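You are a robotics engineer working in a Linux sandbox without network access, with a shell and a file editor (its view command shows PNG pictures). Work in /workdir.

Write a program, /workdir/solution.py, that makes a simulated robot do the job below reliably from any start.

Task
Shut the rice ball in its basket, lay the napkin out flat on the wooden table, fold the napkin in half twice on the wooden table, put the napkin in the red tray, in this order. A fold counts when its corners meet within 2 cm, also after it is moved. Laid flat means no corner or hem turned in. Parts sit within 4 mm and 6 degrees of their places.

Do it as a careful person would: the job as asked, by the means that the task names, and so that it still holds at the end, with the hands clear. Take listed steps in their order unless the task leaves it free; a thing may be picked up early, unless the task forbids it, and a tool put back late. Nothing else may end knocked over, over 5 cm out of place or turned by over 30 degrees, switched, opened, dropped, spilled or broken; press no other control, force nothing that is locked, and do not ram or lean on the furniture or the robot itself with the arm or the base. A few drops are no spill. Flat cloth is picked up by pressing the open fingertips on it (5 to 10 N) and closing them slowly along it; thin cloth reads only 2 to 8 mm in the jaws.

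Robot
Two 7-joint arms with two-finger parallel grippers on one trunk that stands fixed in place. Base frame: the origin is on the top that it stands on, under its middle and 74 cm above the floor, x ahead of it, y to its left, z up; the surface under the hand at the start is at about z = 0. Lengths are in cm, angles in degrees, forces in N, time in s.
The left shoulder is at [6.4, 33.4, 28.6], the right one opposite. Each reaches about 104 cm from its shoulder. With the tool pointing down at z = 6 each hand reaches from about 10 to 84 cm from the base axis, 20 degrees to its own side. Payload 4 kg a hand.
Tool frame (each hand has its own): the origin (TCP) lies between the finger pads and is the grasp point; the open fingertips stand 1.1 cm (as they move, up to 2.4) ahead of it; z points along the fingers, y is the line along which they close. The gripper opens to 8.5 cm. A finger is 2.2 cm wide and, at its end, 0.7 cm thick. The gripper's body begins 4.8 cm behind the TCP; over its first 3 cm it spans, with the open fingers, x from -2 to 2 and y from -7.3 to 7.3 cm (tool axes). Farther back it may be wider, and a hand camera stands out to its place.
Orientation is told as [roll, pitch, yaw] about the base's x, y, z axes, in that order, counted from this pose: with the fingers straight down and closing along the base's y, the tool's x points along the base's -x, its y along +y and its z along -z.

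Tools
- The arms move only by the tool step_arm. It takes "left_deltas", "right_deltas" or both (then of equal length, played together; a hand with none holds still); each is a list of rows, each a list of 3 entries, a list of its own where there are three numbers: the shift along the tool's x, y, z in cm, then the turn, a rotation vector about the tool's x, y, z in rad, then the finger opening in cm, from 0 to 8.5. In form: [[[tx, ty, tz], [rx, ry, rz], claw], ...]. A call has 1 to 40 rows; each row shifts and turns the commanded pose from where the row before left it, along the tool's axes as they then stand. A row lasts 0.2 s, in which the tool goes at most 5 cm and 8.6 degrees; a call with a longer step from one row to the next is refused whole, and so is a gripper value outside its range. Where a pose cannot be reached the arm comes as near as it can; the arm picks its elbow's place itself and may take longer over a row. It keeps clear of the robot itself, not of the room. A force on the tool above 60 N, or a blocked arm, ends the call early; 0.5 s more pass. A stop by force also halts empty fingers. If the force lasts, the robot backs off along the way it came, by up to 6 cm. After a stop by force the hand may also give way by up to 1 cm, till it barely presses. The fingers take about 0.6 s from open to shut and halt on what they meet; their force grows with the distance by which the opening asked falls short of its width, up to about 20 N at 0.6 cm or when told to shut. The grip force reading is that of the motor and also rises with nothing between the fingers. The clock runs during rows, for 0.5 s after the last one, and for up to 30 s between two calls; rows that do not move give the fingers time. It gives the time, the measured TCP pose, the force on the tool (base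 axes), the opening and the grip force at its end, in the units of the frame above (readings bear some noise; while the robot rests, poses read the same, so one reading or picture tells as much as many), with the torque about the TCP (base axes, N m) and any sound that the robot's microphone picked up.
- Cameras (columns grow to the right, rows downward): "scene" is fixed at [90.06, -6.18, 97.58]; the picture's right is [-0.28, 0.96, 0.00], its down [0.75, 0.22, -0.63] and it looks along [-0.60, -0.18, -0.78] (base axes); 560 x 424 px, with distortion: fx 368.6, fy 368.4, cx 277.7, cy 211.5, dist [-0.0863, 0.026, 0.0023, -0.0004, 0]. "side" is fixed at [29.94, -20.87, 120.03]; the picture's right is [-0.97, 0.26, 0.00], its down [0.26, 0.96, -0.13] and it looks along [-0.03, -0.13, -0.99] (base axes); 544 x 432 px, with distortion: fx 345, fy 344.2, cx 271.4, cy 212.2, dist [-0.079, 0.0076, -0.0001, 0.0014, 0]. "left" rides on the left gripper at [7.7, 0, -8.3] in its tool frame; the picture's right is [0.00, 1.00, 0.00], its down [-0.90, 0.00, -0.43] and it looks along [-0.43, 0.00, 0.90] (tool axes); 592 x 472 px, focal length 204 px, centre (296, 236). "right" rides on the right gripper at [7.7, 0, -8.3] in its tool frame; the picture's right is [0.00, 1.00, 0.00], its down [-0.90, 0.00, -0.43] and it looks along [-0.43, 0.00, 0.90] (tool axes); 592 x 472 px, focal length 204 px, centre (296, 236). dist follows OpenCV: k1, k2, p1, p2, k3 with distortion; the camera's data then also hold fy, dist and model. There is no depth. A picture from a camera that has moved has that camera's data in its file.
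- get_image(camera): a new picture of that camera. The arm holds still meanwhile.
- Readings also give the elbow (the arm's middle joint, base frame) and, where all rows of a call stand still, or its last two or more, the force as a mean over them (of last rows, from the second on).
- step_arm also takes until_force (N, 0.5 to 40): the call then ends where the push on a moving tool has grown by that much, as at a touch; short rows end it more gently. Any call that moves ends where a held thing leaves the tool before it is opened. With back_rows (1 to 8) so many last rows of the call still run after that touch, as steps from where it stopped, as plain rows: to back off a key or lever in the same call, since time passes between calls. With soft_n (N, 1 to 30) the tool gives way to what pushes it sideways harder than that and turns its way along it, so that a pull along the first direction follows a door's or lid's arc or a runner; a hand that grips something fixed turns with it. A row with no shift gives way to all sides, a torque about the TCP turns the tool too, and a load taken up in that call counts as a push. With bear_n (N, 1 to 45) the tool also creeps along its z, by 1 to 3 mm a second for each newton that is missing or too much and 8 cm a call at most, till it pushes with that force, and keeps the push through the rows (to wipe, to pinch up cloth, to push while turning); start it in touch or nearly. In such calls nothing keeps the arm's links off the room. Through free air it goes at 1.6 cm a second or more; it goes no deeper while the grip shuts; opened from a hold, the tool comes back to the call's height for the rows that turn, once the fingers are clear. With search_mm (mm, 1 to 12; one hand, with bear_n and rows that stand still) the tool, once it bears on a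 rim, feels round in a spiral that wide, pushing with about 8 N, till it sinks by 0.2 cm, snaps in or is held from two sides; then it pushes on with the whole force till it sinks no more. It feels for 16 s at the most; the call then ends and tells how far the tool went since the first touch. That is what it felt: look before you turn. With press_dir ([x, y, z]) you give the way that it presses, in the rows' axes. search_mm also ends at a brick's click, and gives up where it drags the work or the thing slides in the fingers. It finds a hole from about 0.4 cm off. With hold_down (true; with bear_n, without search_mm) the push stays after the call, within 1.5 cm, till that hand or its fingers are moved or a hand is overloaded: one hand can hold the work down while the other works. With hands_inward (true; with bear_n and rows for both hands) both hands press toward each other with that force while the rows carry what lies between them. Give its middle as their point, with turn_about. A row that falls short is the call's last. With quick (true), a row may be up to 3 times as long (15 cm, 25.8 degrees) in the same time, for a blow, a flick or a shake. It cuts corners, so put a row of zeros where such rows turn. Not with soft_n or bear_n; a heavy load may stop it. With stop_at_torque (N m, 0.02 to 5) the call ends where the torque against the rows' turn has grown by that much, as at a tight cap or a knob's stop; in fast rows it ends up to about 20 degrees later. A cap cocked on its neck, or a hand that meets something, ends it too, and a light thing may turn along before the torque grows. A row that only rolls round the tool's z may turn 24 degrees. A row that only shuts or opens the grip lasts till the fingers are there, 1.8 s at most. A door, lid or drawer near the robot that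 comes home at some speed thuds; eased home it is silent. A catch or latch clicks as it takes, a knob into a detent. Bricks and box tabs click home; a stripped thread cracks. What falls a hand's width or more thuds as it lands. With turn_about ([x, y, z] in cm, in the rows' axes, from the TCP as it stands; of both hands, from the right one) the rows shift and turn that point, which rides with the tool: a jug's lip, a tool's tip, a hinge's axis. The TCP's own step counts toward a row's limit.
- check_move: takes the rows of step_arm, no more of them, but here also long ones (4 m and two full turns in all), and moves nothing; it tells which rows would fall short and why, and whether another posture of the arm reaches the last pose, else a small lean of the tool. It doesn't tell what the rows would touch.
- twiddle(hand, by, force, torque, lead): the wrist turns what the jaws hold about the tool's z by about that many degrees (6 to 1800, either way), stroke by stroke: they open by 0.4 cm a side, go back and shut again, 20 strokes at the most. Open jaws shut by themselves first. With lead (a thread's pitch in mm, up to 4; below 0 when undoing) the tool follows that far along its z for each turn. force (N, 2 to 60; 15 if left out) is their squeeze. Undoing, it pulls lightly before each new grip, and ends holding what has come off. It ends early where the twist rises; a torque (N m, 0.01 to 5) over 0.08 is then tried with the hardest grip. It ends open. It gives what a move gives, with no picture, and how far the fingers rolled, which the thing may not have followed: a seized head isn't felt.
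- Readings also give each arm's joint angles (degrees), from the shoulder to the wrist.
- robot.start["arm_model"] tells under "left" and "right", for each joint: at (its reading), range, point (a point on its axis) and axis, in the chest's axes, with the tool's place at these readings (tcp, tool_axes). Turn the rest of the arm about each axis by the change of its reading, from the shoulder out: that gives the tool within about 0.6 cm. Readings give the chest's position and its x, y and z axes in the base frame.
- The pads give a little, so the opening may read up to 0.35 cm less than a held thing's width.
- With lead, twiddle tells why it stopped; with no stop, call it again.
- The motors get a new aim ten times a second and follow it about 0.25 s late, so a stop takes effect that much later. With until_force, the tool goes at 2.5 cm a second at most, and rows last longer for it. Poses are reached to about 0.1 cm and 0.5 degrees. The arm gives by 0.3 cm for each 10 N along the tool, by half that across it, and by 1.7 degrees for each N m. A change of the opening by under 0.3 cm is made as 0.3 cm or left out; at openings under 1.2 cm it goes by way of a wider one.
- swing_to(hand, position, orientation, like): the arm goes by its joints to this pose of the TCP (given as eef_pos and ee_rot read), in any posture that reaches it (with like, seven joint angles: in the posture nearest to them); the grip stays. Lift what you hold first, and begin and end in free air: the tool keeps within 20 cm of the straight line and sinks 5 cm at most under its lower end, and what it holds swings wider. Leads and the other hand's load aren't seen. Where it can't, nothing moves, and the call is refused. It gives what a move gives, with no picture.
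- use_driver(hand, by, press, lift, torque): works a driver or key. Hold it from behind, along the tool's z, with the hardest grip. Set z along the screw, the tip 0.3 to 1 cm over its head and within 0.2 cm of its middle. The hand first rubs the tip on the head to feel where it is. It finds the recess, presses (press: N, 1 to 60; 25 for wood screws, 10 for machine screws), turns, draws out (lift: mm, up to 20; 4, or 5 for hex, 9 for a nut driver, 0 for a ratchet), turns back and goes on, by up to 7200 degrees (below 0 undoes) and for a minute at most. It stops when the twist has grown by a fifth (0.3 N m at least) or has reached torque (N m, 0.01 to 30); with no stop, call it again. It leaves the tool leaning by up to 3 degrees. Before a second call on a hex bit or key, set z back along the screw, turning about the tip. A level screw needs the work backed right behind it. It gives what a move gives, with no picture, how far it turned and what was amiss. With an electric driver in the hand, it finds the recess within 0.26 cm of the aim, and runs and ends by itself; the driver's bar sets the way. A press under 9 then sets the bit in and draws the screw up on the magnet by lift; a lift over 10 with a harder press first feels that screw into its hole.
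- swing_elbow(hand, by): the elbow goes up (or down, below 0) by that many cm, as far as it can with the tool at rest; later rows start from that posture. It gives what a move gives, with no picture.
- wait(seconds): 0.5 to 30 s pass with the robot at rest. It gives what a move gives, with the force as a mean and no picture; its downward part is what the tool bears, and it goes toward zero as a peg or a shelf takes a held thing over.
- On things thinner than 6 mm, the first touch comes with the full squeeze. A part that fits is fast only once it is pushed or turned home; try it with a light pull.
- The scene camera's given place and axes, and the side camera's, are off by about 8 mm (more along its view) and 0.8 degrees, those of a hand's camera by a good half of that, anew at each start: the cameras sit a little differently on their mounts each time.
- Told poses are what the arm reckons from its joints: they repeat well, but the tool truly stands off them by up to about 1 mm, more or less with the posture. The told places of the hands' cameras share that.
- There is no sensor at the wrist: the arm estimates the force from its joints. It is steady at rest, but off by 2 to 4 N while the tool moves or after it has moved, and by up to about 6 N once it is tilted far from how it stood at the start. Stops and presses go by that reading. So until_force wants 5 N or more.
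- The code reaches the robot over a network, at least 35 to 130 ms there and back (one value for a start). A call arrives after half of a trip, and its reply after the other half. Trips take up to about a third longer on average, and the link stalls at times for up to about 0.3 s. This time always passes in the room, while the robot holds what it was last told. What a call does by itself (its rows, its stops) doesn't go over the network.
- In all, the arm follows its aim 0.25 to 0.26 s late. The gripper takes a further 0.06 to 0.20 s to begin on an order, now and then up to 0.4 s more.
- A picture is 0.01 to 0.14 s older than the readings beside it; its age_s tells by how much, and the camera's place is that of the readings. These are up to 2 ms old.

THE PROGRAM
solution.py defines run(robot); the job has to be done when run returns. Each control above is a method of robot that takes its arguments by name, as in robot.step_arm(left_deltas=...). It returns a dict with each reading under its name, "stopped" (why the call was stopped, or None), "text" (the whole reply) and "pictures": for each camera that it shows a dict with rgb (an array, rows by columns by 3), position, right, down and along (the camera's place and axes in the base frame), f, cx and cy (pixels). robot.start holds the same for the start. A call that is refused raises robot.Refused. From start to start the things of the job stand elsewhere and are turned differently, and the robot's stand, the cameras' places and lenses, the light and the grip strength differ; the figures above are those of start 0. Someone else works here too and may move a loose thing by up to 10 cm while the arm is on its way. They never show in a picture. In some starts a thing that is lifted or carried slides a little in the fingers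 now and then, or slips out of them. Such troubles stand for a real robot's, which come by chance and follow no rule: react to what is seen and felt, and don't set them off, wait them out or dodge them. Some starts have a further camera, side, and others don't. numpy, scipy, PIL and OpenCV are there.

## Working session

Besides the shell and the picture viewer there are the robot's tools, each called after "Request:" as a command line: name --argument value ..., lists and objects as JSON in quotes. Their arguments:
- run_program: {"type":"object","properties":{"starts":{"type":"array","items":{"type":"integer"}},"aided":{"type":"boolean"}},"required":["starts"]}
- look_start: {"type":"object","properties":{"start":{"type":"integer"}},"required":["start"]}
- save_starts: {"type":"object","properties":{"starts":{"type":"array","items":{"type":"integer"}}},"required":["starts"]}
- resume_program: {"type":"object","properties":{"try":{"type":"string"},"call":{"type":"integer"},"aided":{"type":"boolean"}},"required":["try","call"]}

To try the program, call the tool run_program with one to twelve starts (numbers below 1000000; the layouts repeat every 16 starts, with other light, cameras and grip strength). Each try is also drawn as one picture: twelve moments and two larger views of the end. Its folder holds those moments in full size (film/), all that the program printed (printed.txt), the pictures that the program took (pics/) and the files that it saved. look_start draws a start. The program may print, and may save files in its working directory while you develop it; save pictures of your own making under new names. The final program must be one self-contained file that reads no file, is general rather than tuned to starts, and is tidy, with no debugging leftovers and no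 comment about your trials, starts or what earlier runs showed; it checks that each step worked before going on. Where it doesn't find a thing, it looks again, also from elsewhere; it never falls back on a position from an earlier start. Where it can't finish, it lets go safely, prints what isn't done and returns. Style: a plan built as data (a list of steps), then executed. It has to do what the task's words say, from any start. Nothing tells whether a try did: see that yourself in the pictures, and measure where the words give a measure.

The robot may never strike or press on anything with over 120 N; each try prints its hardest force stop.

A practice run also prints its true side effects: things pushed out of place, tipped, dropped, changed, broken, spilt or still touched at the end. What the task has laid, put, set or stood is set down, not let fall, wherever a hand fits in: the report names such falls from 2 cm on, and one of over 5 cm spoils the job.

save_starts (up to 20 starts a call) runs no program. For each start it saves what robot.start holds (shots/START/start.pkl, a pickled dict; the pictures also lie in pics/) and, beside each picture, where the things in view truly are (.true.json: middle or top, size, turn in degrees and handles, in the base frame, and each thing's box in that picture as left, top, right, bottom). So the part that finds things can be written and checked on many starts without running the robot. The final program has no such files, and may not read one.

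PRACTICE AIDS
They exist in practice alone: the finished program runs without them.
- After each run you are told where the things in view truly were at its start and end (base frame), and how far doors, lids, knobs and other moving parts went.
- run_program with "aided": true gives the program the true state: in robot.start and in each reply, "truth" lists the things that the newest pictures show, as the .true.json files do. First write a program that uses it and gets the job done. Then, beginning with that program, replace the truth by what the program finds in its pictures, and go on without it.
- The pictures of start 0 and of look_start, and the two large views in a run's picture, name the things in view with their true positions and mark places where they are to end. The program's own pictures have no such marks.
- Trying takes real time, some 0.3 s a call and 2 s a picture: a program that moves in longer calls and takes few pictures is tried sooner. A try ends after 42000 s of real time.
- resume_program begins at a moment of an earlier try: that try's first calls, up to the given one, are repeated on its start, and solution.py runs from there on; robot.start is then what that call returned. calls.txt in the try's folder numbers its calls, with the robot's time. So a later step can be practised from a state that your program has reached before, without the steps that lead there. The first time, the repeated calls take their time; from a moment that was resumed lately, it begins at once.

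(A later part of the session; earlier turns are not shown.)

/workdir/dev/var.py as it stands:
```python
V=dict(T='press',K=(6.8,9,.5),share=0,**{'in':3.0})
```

View /workdir/v/a.png

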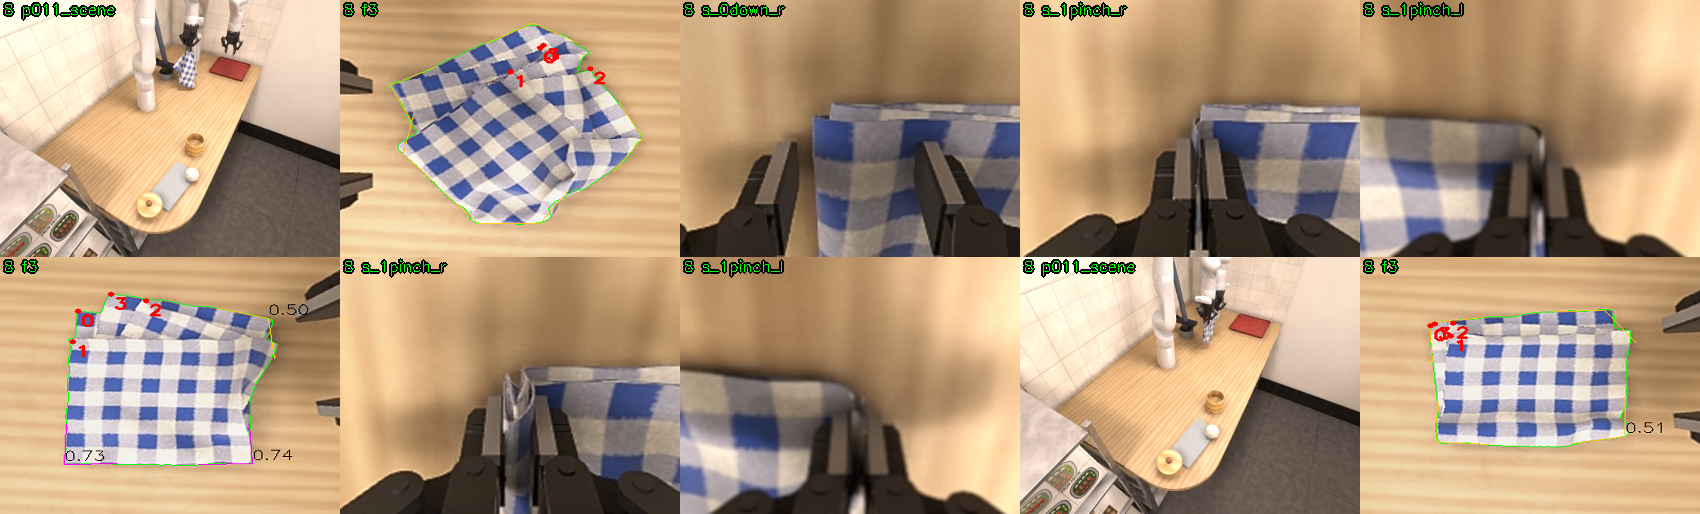

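```bash
cd /workdir && wc -l src/* dev/*.py && cat dev/bv.sh dev/build.sh dev/last.sh dev/sum.sh
```

```text
    84 src/10_geometry.py
   222 src/20_rig.py
   143 src/30_views.py
    98 src/32_things_view.py
    87 src/35_cloth_view.py
    80 src/36_weave_view.py
   126 src/50_cloth_hands.py
     2 dev/arm.py
    15 dev/draw.py
    22 dev/e1.py
    52 dev/e10.py
    68 dev/e11.py
    15 dev/e12.py
    14 dev/e13.py
    28 dev/e14.py
    22 dev/e15.py
    16 dev/e2.py
    27 dev/e3.py
    43 dev/e4.py
    18 dev/e5.py
    33 dev/e6.py
    33 dev/e7.py
    35 dev/e8.py
    36 dev/e9.py
    40 dev/hooks.py
   121 dev/k0.py
   191 dev/k1.py
    30 dev/lib2.py
    52 dev/mock.py
    15 dev/pm.py
     8 dev/t1.py
    15 dev/t2.py
    11 dev/t3.py
    17 dev/t4.py
    18 dev/t5.py
    12 dev/t6.py
     1 dev/var.py
    92 dev/vis0.py
   137 dev/x0.py
  2079 total
#!/bin/bash
# bv.sh experiment "dict args"
cd /workdir; echo "V=dict($2)" > dev/var.py; dev/build.sh dev/var.py dev/lib2.py $1
#!/bin/bash
# build.sh [experiment files]: src parts + dev hooks + experiment
cd /workdir; cat src/*.py dev/hooks.py dev/draw.py dev/arm.py "$@" > solution.py; python3 -m py_compile solution.py && python3 -m pyflakes solution.py 2>/dev/null | head
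#!/bin/bash
# last.sh n regex : matching lines of the last n tries
cd /workdir; for d in $(ls -d runs/* | tail -$1); do echo -n "${d#runs/}: "; grep -E "$2" $d/log.txt | sed -E 's/^ +//; s/array//g' | cut -c1-${3:-110} | tr '\n' '|'; echo; done
#!/bin/bash
# sum.sh run pattern
for d in $(ls -d /workdir/runs/$1_start* | sort -V); do echo -n "${d##*start}: "; grep -E "$2" $d/log.txt | sed -E 's/^ +//; s/array//g' | cut -c1-${3:-70} | tr '\n' '|'; echo; done
```

```bash
cd /workdir && cat src/10_geometry.py src/20_rig.py
```

```text
from collections import namedtuple

import cv2
import numpy as np
from scipy.ndimage import gaussian_filter1d, maximum_filter1d
from scipy.optimize import least_squares
from scipy.spatial.transform import Rotation

# ---------------------------------------------------------------- geometry

HANDS = ("left", "right")
TOOL_DOWN = np.diag([-1.0, 1.0, -1.0])
CAMERA_ON_TOOL = np.array([7.7, 0.0, -8.3])
WRIST_TO_TCP = 31.0
SHUT_TIP = 2.45          # how far the shut fingertips stand ahead of the TCP
FINGER_WIDTH = 2.2
FINGER_THICKNESS = 0.7


class Failed(Exception):
    """A step cannot be finished."""


def unit(v):
    v = np.asarray(v, float)
    return v / (np.linalg.norm(v) + 1e-12)


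def dist(a, b):
    return float(np.linalg.norm(np.asarray(a, float) - np.asarray(b, float)))


def heading(v):
    return float(np.degrees(np.arctan2(v[1], v[0])))


def toward(degrees):
    return np.array([np.cos(np.radians(degrees)), np.sin(np.radians(degrees))])


def left_of(v):
    return np.array([-v[1], v[0]])


def cross(a, b):
    return a[..., 0] * b[..., 1] - a[..., 1] * b[..., 0]


def wrap(angle, period=360.0):
    return (angle + period / 2) % period - period / 2


class Pose(namedtuple("Pose", "p yaw lean")):
    """TCP place, heading, and the fingers' lean as a level vector in degrees."""

    @property
    def axes(self):
        tip = Rotation.from_rotvec([self.lean[1], -self.lean[0], 0.0], degrees=True)
        return (tip * Rotation.from_euler("z", self.yaw, degrees=True)).as_matrix() @ TOOL_DOWN

    @property
    def camera(self):
        return self.p + self.axes @ CAMERA_ON_TOOL

    @property
    def tips(self):
        return self.p + self.axes[:, 2] * SHUT_TIP

    def shifted(self, xy=(0.0, 0.0), z=0.0):
        return self._replace(p=self.p + np.r_[xy, z])

    def at_height(self, z):
        return self._replace(p=np.r_[self.p[:2], z])


def pose(xy, z, yaw, lean=(0.0, 0.0)):
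    return Pose(np.r_[np.asarray(xy, float)[:2], z], float(yaw), np.asarray(lean, float))


def tip_pose(xy, height, yaw, lean=(0.0, 0.0)):
    """The pose that has the shut fingertips over xy, that high above the table."""
    at = pose(xy, height, yaw, lean)
    edge = FINGER_WIDTH / 2 * abs(at.axes[2, 0]) + FINGER_THICKNESS * abs(at.axes[2, 1])
    return at._replace(p=at.p - at.axes[:, 2] * SHUT_TIP + [0.0, 0.0, edge])


# ---------------------------------------------------------------- the arms

class Arm:
    """Kinematics of one arm, from the model that the robot reports."""

    def __init__(self, start, hand):
        model = start["arm_model"][hand]
        origin, frame = np.array(start["chest position"]), np.array(start["chest axes"])
        self.zero = np.array(model["at"], float)
        self.points = origin + np.array(model["point"]) @ frame
        self.axes = np.array([unit(a) for a in np.array(model["axis"]) @ frame])
        self.tcp = origin + np.array(model["tcp"]) @ frame
        self.tool = (np.array(model["tool_axes"]) @ frame).T
        self.base = self.points[0, :2]
        self.shoulder = np.r_[self.base, self.points[1, 2]]

    def forward(self, joints):
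        turn, shift = np.eye(3), np.zeros(3)
        steps = Rotation.from_rotvec(self.axes * (joints - self.zero)[:, None], degrees=True)
        for step, point in zip(steps.as_matrix(), self.points):
            shift = shift + turn @ (point - step @ point)
            turn = turn @ step
        return turn @ self.tcp + shift, turn @ self.tool

    def bearing(self, p):
        return heading(np.asarray(p)[:2] - self.base)

    def unwind(self, at):
        """The same pose, its heading counted within the range of the last joint."""
        bearing = self.bearing(at.p - at.axes[:, 2] * WRIST_TO_TCP)
        return at._replace(yaw=bearing + (at.yaw - bearing) % 360.0)

    def wrist_room(self, at):
        """Degrees left before the last joint's stop; the heading is taken as it is counted."""
        bearing = self.bearing(at.p - at.axes[:, 2] * WRIST_TO_TCP)
        return 175.0 - abs(at.yaw - bearing - 180.0)

    def stretch(self, at):
        return dist(at.p - at.axes[:, 2] * WRIST_TO_TCP, self.shoulder)

    def upright_posture(self, at):
        """Joint angles for a pose with the elbow straight above the line to the hand."""
        at = self.unwind(at)
        sense = self.axes[0, 2]
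        bearing = self.bearing(at.p)
        guess = [sense * bearing, 25.0, 95.0, 0.0, 60.0, sense * (at.yaw - bearing - 180.0)]
        goal = at.axes

        def miss(free):
            p, axes = self.forward(np.insert(free, 2, 0.0))
            return np.r_[p - at.p, 20.0 * Rotation.from_matrix(axes @ goal.T).as_rotvec()]

        return np.insert(least_squares(miss, guess, max_nfev=30).x, 2, 0.0)


class Rig:
    """Moves the hands through poses in the base frame and keeps the last readings."""

    def __init__(self, robot):
        self.robot = robot
        self.state = robot.start
        self.arms = {h: Arm(robot.start, h) for h in HANDS}
        self.asked = {h: min(8.5, self.gap(h)) if self.gap(h) > 1.0 else 0.0 for h in HANDS}
        self.mounts = {h: np.zeros(6) for h in HANDS}

    def gap(self, hand):
        return self.state[hand + "_finger_gap"]

    def force(self, hand):
        return np.array(self.state.get(hand + "_mean force", self.state[hand + "_force"]))

    def pose(self, hand):
        turn = Rotation.from_euler("xyz", self.state[hand + "_ee_rot"], degrees=True)
        down = turn.apply([0.0, 0.0, -1.0])
        lean = unit(down[:2]) * np.degrees(np.arccos(np.clip(-down[2], -1.0, 1.0)))
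        level = Rotation.from_rotvec([lean[1], -lean[0], 0.0], degrees=True).inv() * turn
        at = Pose(np.array(self.state[hand + "_eef_pos"], float), heading(level.apply([1, 0, 0])), lean)
        arm = self.arms[hand]
        counted = arm.bearing(at.p) + 180.0 + arm.axes[0, 2] * self.state[hand + "_joint angles"][6]
        return at._replace(yaw=counted + wrap(at.yaw - counted))

    def picture(self, camera):
        picture = self.robot.get_image(camera=camera)["pictures"][camera]
        return remounted(picture, self.mounts[camera]) if camera in HANDS else picture

    def wait(self, seconds):
        self.state = self.robot.wait(seconds=seconds)

    def play(self, rows, **options):
        """Runs rows for one or both hands; tells whether they ran without a stop."""
        count = len(next(iter(rows.values())))
        for i in range(0, count, 40):
            part = {h + "_deltas": r[i:i + 40] for h, r in rows.items()}
            self.state = self.robot.step_arm(**part, **options)
            if self.state["stopped"]:
                return False
        return True

    def fingers(self, hands, gaps, **options):
        """Steps the fingers through the given openings with the hands at rest."""
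        for hand in hands:
            self.asked[hand] = float(gaps[-1])
        rows = [[[0.0] * 3, [0.0] * 3, float(g)] for g in gaps]
        return self.play({h: rows for h in hands}, **options)

    def rows(self, ways, speed):
        """Rows along waypoints, in step for all hands given and eased at both ends."""
        knots = {h: np.array([np.r_[w.p, w.yaw, w.lean] for w in [self.pose(h), *map(self.arms[h].unwind, way)]])
                 for h, way in ways.items()}
        legs = 1e-3
        for k in knots.values():
            d = np.diff(k, axis=0)
            shift = np.linalg.norm(d[:, :3], axis=1) / speed
            turn = np.linalg.norm(d[:, 3:], axis=1) / 8.0
            legs = np.maximum(legs, np.maximum(shift, turn))
        marks = np.r_[0.0, np.cumsum(legs)]
        count = 1
        while True:
            pace = np.minimum(np.minimum(np.arange(count), np.arange(count)[::-1]) + 1, 3) / 3.0
            if pace.sum() >= marks[-1]:
                break
            count += 1
        along = np.r_[0.0, np.cumsum(pace)] / pace.sum() * marks[-1]
        rows = {}
        for hand, k in knots.items():
            line = np.array([np.interp(along, marks, column) for column in k.T]).T
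            poses = [Pose(v[:3], v[3], v[4:]) for v in line]
            rows[hand] = [[(a.axes.T @ (b.p - a.p)).tolist(),
                           Rotation.from_matrix(a.axes.T @ b.axes).as_rotvec().tolist(),
                           self.asked[hand]] for a, b in zip(poses, poses[1:])]
        return rows

    def arrived(self, hand, goal):
        now = self.pose(hand)
        return dist(now.p, goal.p) < 1.0 and np.trace(now.axes.T @ goal.axes) > 2.99

    def sweep(self, ways, speed=4.0, gap=None, **options):
        """Moves through waypoints (speed in cm a row); tells whether the hands arrived."""
        if gap is not None:
            self.asked.update({h: float(gap) for h in ways})
        self.play(self.rows(ways, speed), **options)
        return all(self.arrived(h, way[-1]) for h, way in ways.items())

    def go(self, hand, *way, **options):
        return self.sweep({hand: way}, **options)

    def elbow_sag(self, hand):
        """How far the elbow stands off the upright plane through shoulder and wrist."""
        arm, now = self.arms[hand], self.pose(hand)
        out = unit((now.p - now.axes[:, 2] * WRIST_TO_TCP)[:2] - arm.base)
        return abs(cross(out, np.array(self.state[hand + "_elbow"][:2]) - arm.base))

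    def raise_elbow(self, hand):
        if self.elbow_sag(hand) > 9.0:
            self.state = self.robot.swing_elbow(hand=hand, by=20.0)

    def travel(self, hand, goal, gap=None, over=14.0):
        """Takes an empty hand to a pose through free air, with its elbow upright."""
        arm, now = self.arms[hand], self.pose(hand)
        goal = arm.unwind(goal)
        top = goal.at_height(max(goal.p[2], over))
        way = [now.at_height(over)] if now.p[2] < over - 1.0 else []
        if abs(top.yaw - now.yaw) > 100.0 or self.elbow_sag(hand) > 12.0:
            if way:
                self.go(hand, *way)
            way = []
            turn = Rotation.from_matrix(top.axes @ TOOL_DOWN).as_euler("xyz", degrees=True)
            try:
                self.state = self.robot.swing_to(hand=hand, position=top.p.tolist(), orientation=turn.tolist(),
                                                 like=arm.upright_posture(top).tolist())
            except self.robot.Refused:
                pass
        return self.go(hand, *way, top, goal, speed=4.8, gap=gap)

    def travel_all(self, goals, gap=None, over=10.0):
        """Takes empty hands to their poses: together where the way is plain, else one after the other."""
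        goals = {h: self.arms[h].unwind(g) for h, g in goals.items()}
        plain = all(abs(g.yaw - self.pose(h).yaw) <= 100.0 and self.elbow_sag(h) <= 12.0 for h, g in goals.items())
        if plain and len(goals) > 1:
            ways = {h: [at.at_height(max(over, at.p[2])) for at in (self.pose(h), g)] + [g] for h, g in goals.items()}
            if self.sweep(ways, 4.8, gap=gap):
                return True
        return all([self.travel(h, g, gap=gap, over=over) for h, g in goals.items()])

    def rise(self, hands, by=9.0):
        self.sweep({h: [self.pose(h).shifted(z=by)] for h in hands})

    def pick_yaw(self, hand, xy, yaw, turn=0.0, end=None):
        """The heading or its opposite, whichever leaves the wrist room, also after a turn and a move to end."""
        arm, now = self.arms[hand], self.pose(hand).yaw

        def worth(choice):
            first = arm.unwind(pose(xy, 5.0, choice))
            last = pose(xy if end is None else end, 5.0, first.yaw + turn)
            return min(arm.wrist_room(first), arm.wrist_room(last), 45.0) - 0.05 * abs(first.yaw - now), first.yaw

        return max(worth(yaw), worth(yaw + 180.0))[1]

    def reachable(self, hand, xy, height, yaw, lean=(0.0, 0.0), level=True):
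        """A fingertip pose that leans, if need be, to keep the wrist off the arm's own column.

        With level, it leans only so that both open fingertips stay equally high.
        """
        arm = self.arms[hand]
        way = unit(arm.base - np.asarray(xy)[:2])
        if level:
            way = toward(yaw) * np.sign(way @ toward(yaw))
        for extra in range(0, 31, 2):
            at = tip_pose(xy, height, yaw, np.asarray(lean) + way * extra)
            if arm.stretch(at) > 25.5:
                break
        return at

    def look_pose(self, hand, xy, height, yaw=None, lean=8.0):
        """The pose that has the hand's camera at that height over xy."""
        if yaw is None:
            bearing = self.arms[hand].bearing(xy)
            yaw = np.clip(self.pose(hand).yaw, bearing + 50.0, bearing + 310.0)
        at = pose(xy, height, yaw, -lean * toward(yaw))
        return at._replace(p=at.p - at.axes @ CAMERA_ON_TOOL)
```

```bash
cd /workdir && cat src/50_cloth_hands.py dev/lib2.py dev/e14.py dev/e15.py
```

```text
# ---------------------------------------------------------------- handling cloth

EMPTY, JAMMED = 0.08, 0.45      # the jaws read less with no cloth, and more with a crumple in them

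# The opening at the start of a pinch, how hard the fingertips bear on the cloth, and the steps in which they close.
Pinch = namedtuple("Pinch", "opening press step")
DEEP = Pinch(5.0, 9.0, 0.6)
FINE = Pinch(3.2, 13.0, 0.33)


def holding(rig, hands):
    return all(rig.gap(h) > EMPTY for h in hands)


def hover(rig, grips, opening):
    return rig.travel_all({h: g.shifted(z=2.5) for h, g in grips.items()}, gap=opening)


def touch_down(rig, grips, opening):
    """Brings the fingertips just above the cloth; gives what each hand's force reads there."""
    shorter = 1.3 * (opening / 8.5) ** 3
    rig.sweep({h: [g.shifted(z=0.4 - shorter)] for h, g in grips.items()}, 2.5, gap=opening)
    return {h: float(np.clip(rig.force(h)[2], -2.0, 5.0)) for h in grips}


def pinch(rig, grips, kind):
    """From just above: presses the open fingertips on the cloth and closes them along it.

    The jaws shut fully only when they are off the table, so it ends with a slight lift.
    """
    bias = touch_down(rig, grips, kind.opening)
    for hands in [list(grips)] if np.ptp(list(bias.values())) < 3.0 else [[h] for h in grips]:
        force = kind.press + float(np.mean([bias[h] for h in hands]))
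        rig.fingers(hands, [kind.opening] * 5, bear_n=force)
        if not rig.fingers(hands, [*np.arange(kind.opening - kind.step, 1.19, -kind.step), 0.0], bear_n=force):
            rig.fingers(hands, [0.0], bear_n=force)
    rig.sweep({h: [rig.pose(h).shifted(z=0.5)] for h in grips}, 0.6)
    log('   PINCH', [rig.gap(h) for h in grips], 'bias', list(bias.values())); nap('pinched')  #DEV
    return holding(rig, grips)


def stroke(rig, spots, shift):
    """Presses the fingertips lightly on the cloth and draws it along the table."""
    hover(rig, spots, 2.0)
    force = 4.0 + float(np.mean(list(touch_down(rig, spots, 2.0).values())))
    rig.fingers(spots, [2.0] * 3, bear_n=force)
    rig.play(rig.rows({h: [rig.pose(h).shifted(shift)] for h in spots}, 1.5), bear_n=force)
    rig.rise(spots, 6.0)
    nap('stroked')  #DEV


def spread(rig, ways, opening):
    """Undoes a pinch: opens the jaws while they bear on the cloth, one fingertip staying and one going its way."""
    rig.fingers(ways, [0.0] * 4, bear_n=4.0)
    gaps = [*np.linspace(1.3, opening, 7), opening, opening, opening]
    shifts = [*np.diff([0.0, *gaps[:7]]) / 2, 0.5, 0.5, 0.5]
    rig.asked.update({h: opening for h in ways})
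    rig.play({h: [[(rig.pose(h).axes.T @ np.r_[way * shift, 0.0]).tolist(), [0.0] * 3, float(gap)]
                  for gap, shift in zip(gaps, shifts)] for h, way in ways.items()}, bear_n=4.0)
    nap('spread')  #DEV


def let_go(rig, hands):
    rig.fingers(hands, [2.0, 4.0])
    rig.rise(hands)


class Pair:
    """Both hands, with the cloth hanging from the line between them.

    The line's heading runs from the left hand to the right one; turns tells by how
    much each hand must turn till its grip lies along that line.
    """

    def __init__(self, rig, splay=0.0, turns=None):
        self.rig, self.splay = rig, splay
        self.measure()
        self.yaws = {h: rig.pose(h).yaw - self.line + (turns[h] if turns else 0.0) for h in HANDS}

    def measure(self):
        a, b = (self.rig.pose(h).tips for h in HANDS)
        self.middle, self.height = (a + b)[:2] / 2, (a + b)[2] / 2
        self.line, self.width = wrap(heading(b - a) + 90.0) - 90.0, dist(a, b)

    def poses(self, middle, height, line=None, width=None, pitch=0.0):
        line, width = self.line if line is None else line, width or self.width
        along = toward(line)
        return {h: self.rig.reachable(h, middle - side * along * width / 2, height, line + self.yaws[h],
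                                      side * along * self.splay + left_of(along) * pitch, level=False)
                for h, side in zip(HANDS, (1, -1))}

    def sweep(self, stations, speed, **options):
        arrived = self.rig.sweep({h: [poses[h] for poses in stations] for h in HANDS}, speed, **options)
        self.measure()
        return arrived

    def hang(self, middle, height, line, width):
        """Lifts the cloth and carries it to where it is to be laid from."""
        stations = [{h: self.rig.pose(h).shifted(z=0.12 * height) for h in HANDS}]
        for moved, risen, widened in ((0.3, 0.6, 0.5), (0.7, 0.95, 1.0), (1.0, 1.0, 1.0)):
            stations.append(self.poses(self.middle + (middle - self.middle) * moved, height * risen,
                                       self.line + (line - self.line) * moved,
                                       self.width + (width - self.width) * widened))
        arrived = self.sweep(stations, 3.5)
        for hand in HANDS:
            self.rig.raise_elbow(hand)
        nap('hung')  #DEV
        return arrived

    def tighten(self, most):
        """Draws the hands apart till the cloth is taut between them."""
        self.sweep([self.poses(self.middle, self.height, width=most)], 0.4, until_force=6.0)
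        log('   TIGHT to', self.width, 'most', most, str(self.rig.state['stopped'])[:30], [self.rig.gap(h) for h in HANDS])  #DEV
        if self.rig.state["stopped"]:
            self.width -= 1.0

    def lay(self, way, run, end=0.3, pitch=0.0, speed=3.0):
        """Brushes the hanging hem over the table and lays the rest down after it, to the line's left (1) or right."""
        ahead, top = left_of(toward(self.line)) * way, self.height
        path = ((5.0, top - 2.8, 0.0), ((run + 3.5) / 2, (top + end) / 2 - 0.3, 0.5), (run - 1.5, end + 2.2, 1.0), (run, end, 1.0))
        arrived = self.sweep([self.poses(self.middle + ahead * gone, height, pitch=way * pitch * share)
                              for gone, height, share in path], speed)
        nap('laid')  #DEV
        return arrived
def see(rig,hand,centre,half,name):
    v=TopView(rig.picture(hand),centre,half); g=v.grid
    cl=Cloth.find(v,(g[...,0]<W.front+.5)&(g[...,1]<W.rim)); nap(name)
    cv2.imwrite(name+'.png',draw(cl,own())); return cl
class W: pass
def overview(rig,centre,name,height=43,half=26):
    rig.travel_all({'left':pose([38,26] if centre[1]<10 else [30,42],24,float(np.clip(rig.pose('left').yaw,40,290))),'right':rig.look_pose('right',centre,height)})
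    return see(rig,'right',centre,half,name)
def crease(cl,axis):
    w=Weave(cl); o=w.on_cloth(cl.outline[::3]); lo,hi=np.percentile(o,[8,92],axis=0); mid=(lo+hi)/2; k=1-axis
    snapped=(np.round(mid[k]/CHECK-.5)+.5)*CHECK; near=o[abs(o[:,k]-snapped)<2.5][:,axis]
    marks=np.zeros((2,2)); marks[:,k]=snapped; marks[:,axis]=near.min(),near.max()
    return w.on_table(marks),marks[1,axis]-marks[0,axis]
def mismatch(tag):
    oc=own(); log('   MISS',tag,sorted(round(dist(oc[i],oc[j]),1) for i in range(4) for j in range(i)),'top',TRUTH['napkin']['top_z'])
def C(): return np.array(TRUTH['napkin']['centre'][:2])
def begin(robot):
    robot=Spy(robot); rig=Rig(robot); T=TRUTH; log('VARIANT',V)
    rig.picture('scene'); tb=T['wooden table']['top']; W.front=tb[0]+39; W.rim=tb[1]+69.5-27.2
    return robot,rig
def edge_pinch(rig,G,inward,K,share=.5):
    bias=touch_down(rig,G,K.opening); force=K.press+float(np.mean(list(bias.values())))
    rig.fingers(G,[K.opening]*5,bear_n=force)
    gaps=[*np.arange(K.opening-K.step,1.19,-K.step),0.]; shifts=-np.diff([K.opening,*gaps])*share
    rig.asked.update({h:0. for h in G})
    rig.play({h:[[(rig.pose(h).axes.T@np.r_[inward*s,0.]).tolist(),[0.]*3,float(g)] for g,s in zip(gaps,shifts)]+[[[0.]*3,[0.]*3,0.]] for h in G},bear_n=force)
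    rig.sweep({h:[rig.pose(h).shifted(z=.5)] for h in G},.6)
    log('   PINCH',[rig.gap(h) for h in G],[rig.pose(h).tips for h in G]); nap('pinched')
def shots(rig,tag):
    for h in HANDS: cv2.imwrite('s_%s_%s.png'%(tag,h[0]),rig.picture(h)['rgb'][170:330,196:396,::-1])
def edge_grips(rig,hem,u,K):
    e=left_of(u); e=e*np.sign(e[1]); G={}
    for h,y,k in (('left',17.4-V.get('li',1.6),1),('right',V.get('ri',1.6),-1)): G[h]=rig.reachable(h,hem+e*y+u*(K.opening/2-V.get('out',.4)),0,heading(-e*k))
    return G
def fold2(rig):
    K=Pinch(*V.get('K',(4,8,.4)))
    oc=own()[:,:2]; f=oc[np.argsort(oc[:,0])]; front,rear=f[2:],f[:2]; u=unit(rear.mean(0)-front.mean(0))
    hem=front.mean(0); hem=hem+u*min((front-hem)@u); G=edge_grips(rig,hem,u,K)
    hover(rig,G,K.opening); edge_pinch(rig,G,u,K); shots(rig,'1pinch')
    pr=Pair(rig); m=pr.middle; g=K.opening-V.get('out',.4); travel=35-2*g+V.get('over',0); H=V.get('H',8)
    pr.sweep([pr.poses(m+u*travel*a,z) for a,z in ((.02,2),(.15,H*.7),(.5,H),(.85,H*.7),(1,2.5),(1,V.get('down',.9)))],2.); nap('down')
    m=pr.middle; open_toward(rig,-u,V.get('op',4)); nap('opened'); shots(rig,'2open')
    op=V.get('op',4); pr.sweep([pr.poses(m+u*(op/2+V.get('pat',3.)),V.get('zs',1.2))],1.); nap('swept')
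    rig.fingers(HANDS,[op]*4,bear_n=V.get('pn',5)+float(np.clip(np.mean([rig.force(h)[2] for h in HANDS]),-2,5))); nap('patted'); log('   Z',[rig.pose(h).tips[2] for h in HANDS])
    rig.rise(HANDS,5); shots(rig,'3swept'); mismatch('fold2'); return u
def open_toward(rig,way,opening):
    gaps=np.linspace(1.3,opening,4); shifts=np.diff([0,*gaps])/2; rig.asked.update({h:opening for h in HANDS})
    rig.play({h:[[(rig.pose(h).axes.T@np.r_[way*t,0.]).tolist(),[0.]*3,float(g)] for g,t in zip(gaps,shifts)] for h in HANDS})
def transfer(rig,u):
    K=Pinch(*V.get('KT',(5,8,.4))); cl=overview(rig,C(),'f2',30,15); oc=own()[:,:2].mean(0); far=np.percentile((cl.outline-oc)@-u,92); log('   LEN',far); V['li']=V['ri']=2.0; V['out']=.7
    G=edge_grips(rig,oc-u*far,u,K)
    hover(rig,G,K.opening); edge_pinch(rig,G,u,K); shots(rig,'4pinch')
    pr=Pair(rig); t=np.array([35.,-10.]); end=t+[8.75-K.opening+.7,0]; run=V.get('run',20)
    pr.hang(end-[run,0],16.5,-90,pr.width); log('   HELD',[rig.gap(h) for h in HANDS]); rig.picture('scene')
    pr.lay(1,run,V.get('end',.8),0,2.2); shots(rig,'5laid'); open_toward(rig,-u,4.5); nap('opened'); shots(rig,'6open')
    rig.rise(HANDS); mismatch('tray'); overview(rig,C(),'f3',30,16)
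def run(robot):
    robot,rig=begin(robot); see(rig,'right',C(),26,'f1'); u=fold2(rig); overview(rig,C(),'f2',30,15); log('real',_time.time()-robot.t0)
def rel(tag):
    oc=own(); log('   REL',tag,np.round(oc-oc[0],1)[1:],'max %.1f'%max(dist(a,b) for a in oc for b in oc),'top',TRUTH['napkin']['top_z'])
def shift_close(rig,G,u,K,**o):
    gaps=[*np.arange(K.opening-K.step,1.19,-K.step),0.]; shifts=-np.diff([K.opening,*gaps])*V.get('share',.5); rig.asked.update({h:0. for h in G})
    rig.play({h:[[(rig.pose(h).axes.T@np.r_[u*s,0.]).tolist(),[0.]*3,float(g)] for g,s in zip(gaps,shifts)]+[[[0.]*3,[0.]*3,0.]] for h in G},**o)
def run(robot):
    robot,rig=begin(robot); cl=see(rig,'right',C(),15,'f2'); Q=cl.quad(); rel('start'); K=Pinch(*V['K'])
    o=np.argsort(Q[:,0]); b,a=sorted(Q[o[2:]],key=lambda p:p[1]); e=unit(b-a); u=-left_of(e); log('   Q',a,b)
    if V['T']=='corner':
        d=unit(e+u); g=rig.reachable('right',a+d*V['in'],0,rig.pick_yaw('right',a,heading(d)+V['ang'],-45)); G={'right':g}
        rig.travel('left',rig.look_pose('left',[36,25],30,270)); hover(rig,G,K.opening); pinch(rig,G,K); rel('pinched'); y=g.yaw-45; H=V['H']
        rig.go('right',g.shifted(z=4),tip_pose([26,3],H*.7,g.yaw-20),tip_pose([17,-3],H,y),speed=3); rel('hung'); rig.picture('scene'); rig.picture('left')
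        rig.go('right',tip_pose([23,-3],H-3,y),tip_pose([45,-3],2.5,y),tip_pose([47,-3],.8,y),speed=2.2); rel('laid'); let_go(rig,['right'])
    else:
        G={h:rig.reachable(h,p+e*k*2.0+u*V['in'],0,heading(e*k)) for h,p,k in (('left',a,1),('right',b,-1))}; hover(rig,G,K.opening)
        if V['T']=='loop':
            rig.sweep({h:[g.shifted(z=V['z']-1.3*(K.opening/8.5)**3)] for h,g in G.items()},2.); shots(rig,'0down'); shift_close(rig,G,u,K); log('   PINCH',[rig.gap(h) for h in HANDS])
        else: edge_pinch(rig,G,u,K,V.get('share',.5))
        rel('pinched'); shots(rig,'1pinch'); pr=Pair(rig)
        pr.hang(np.array([19.,-3]),17.5,-90,pr.width); rel('hung'); log('   HELD',[rig.gap(h) for h in HANDS]); rig.picture('scene')
        pr.lay(1,21,.6,0,2.2); rel('laid'); shots(rig,'2laid'); let_go(rig,HANDS)
    overview(rig,C(),'f3',30,16); rel('end')
```

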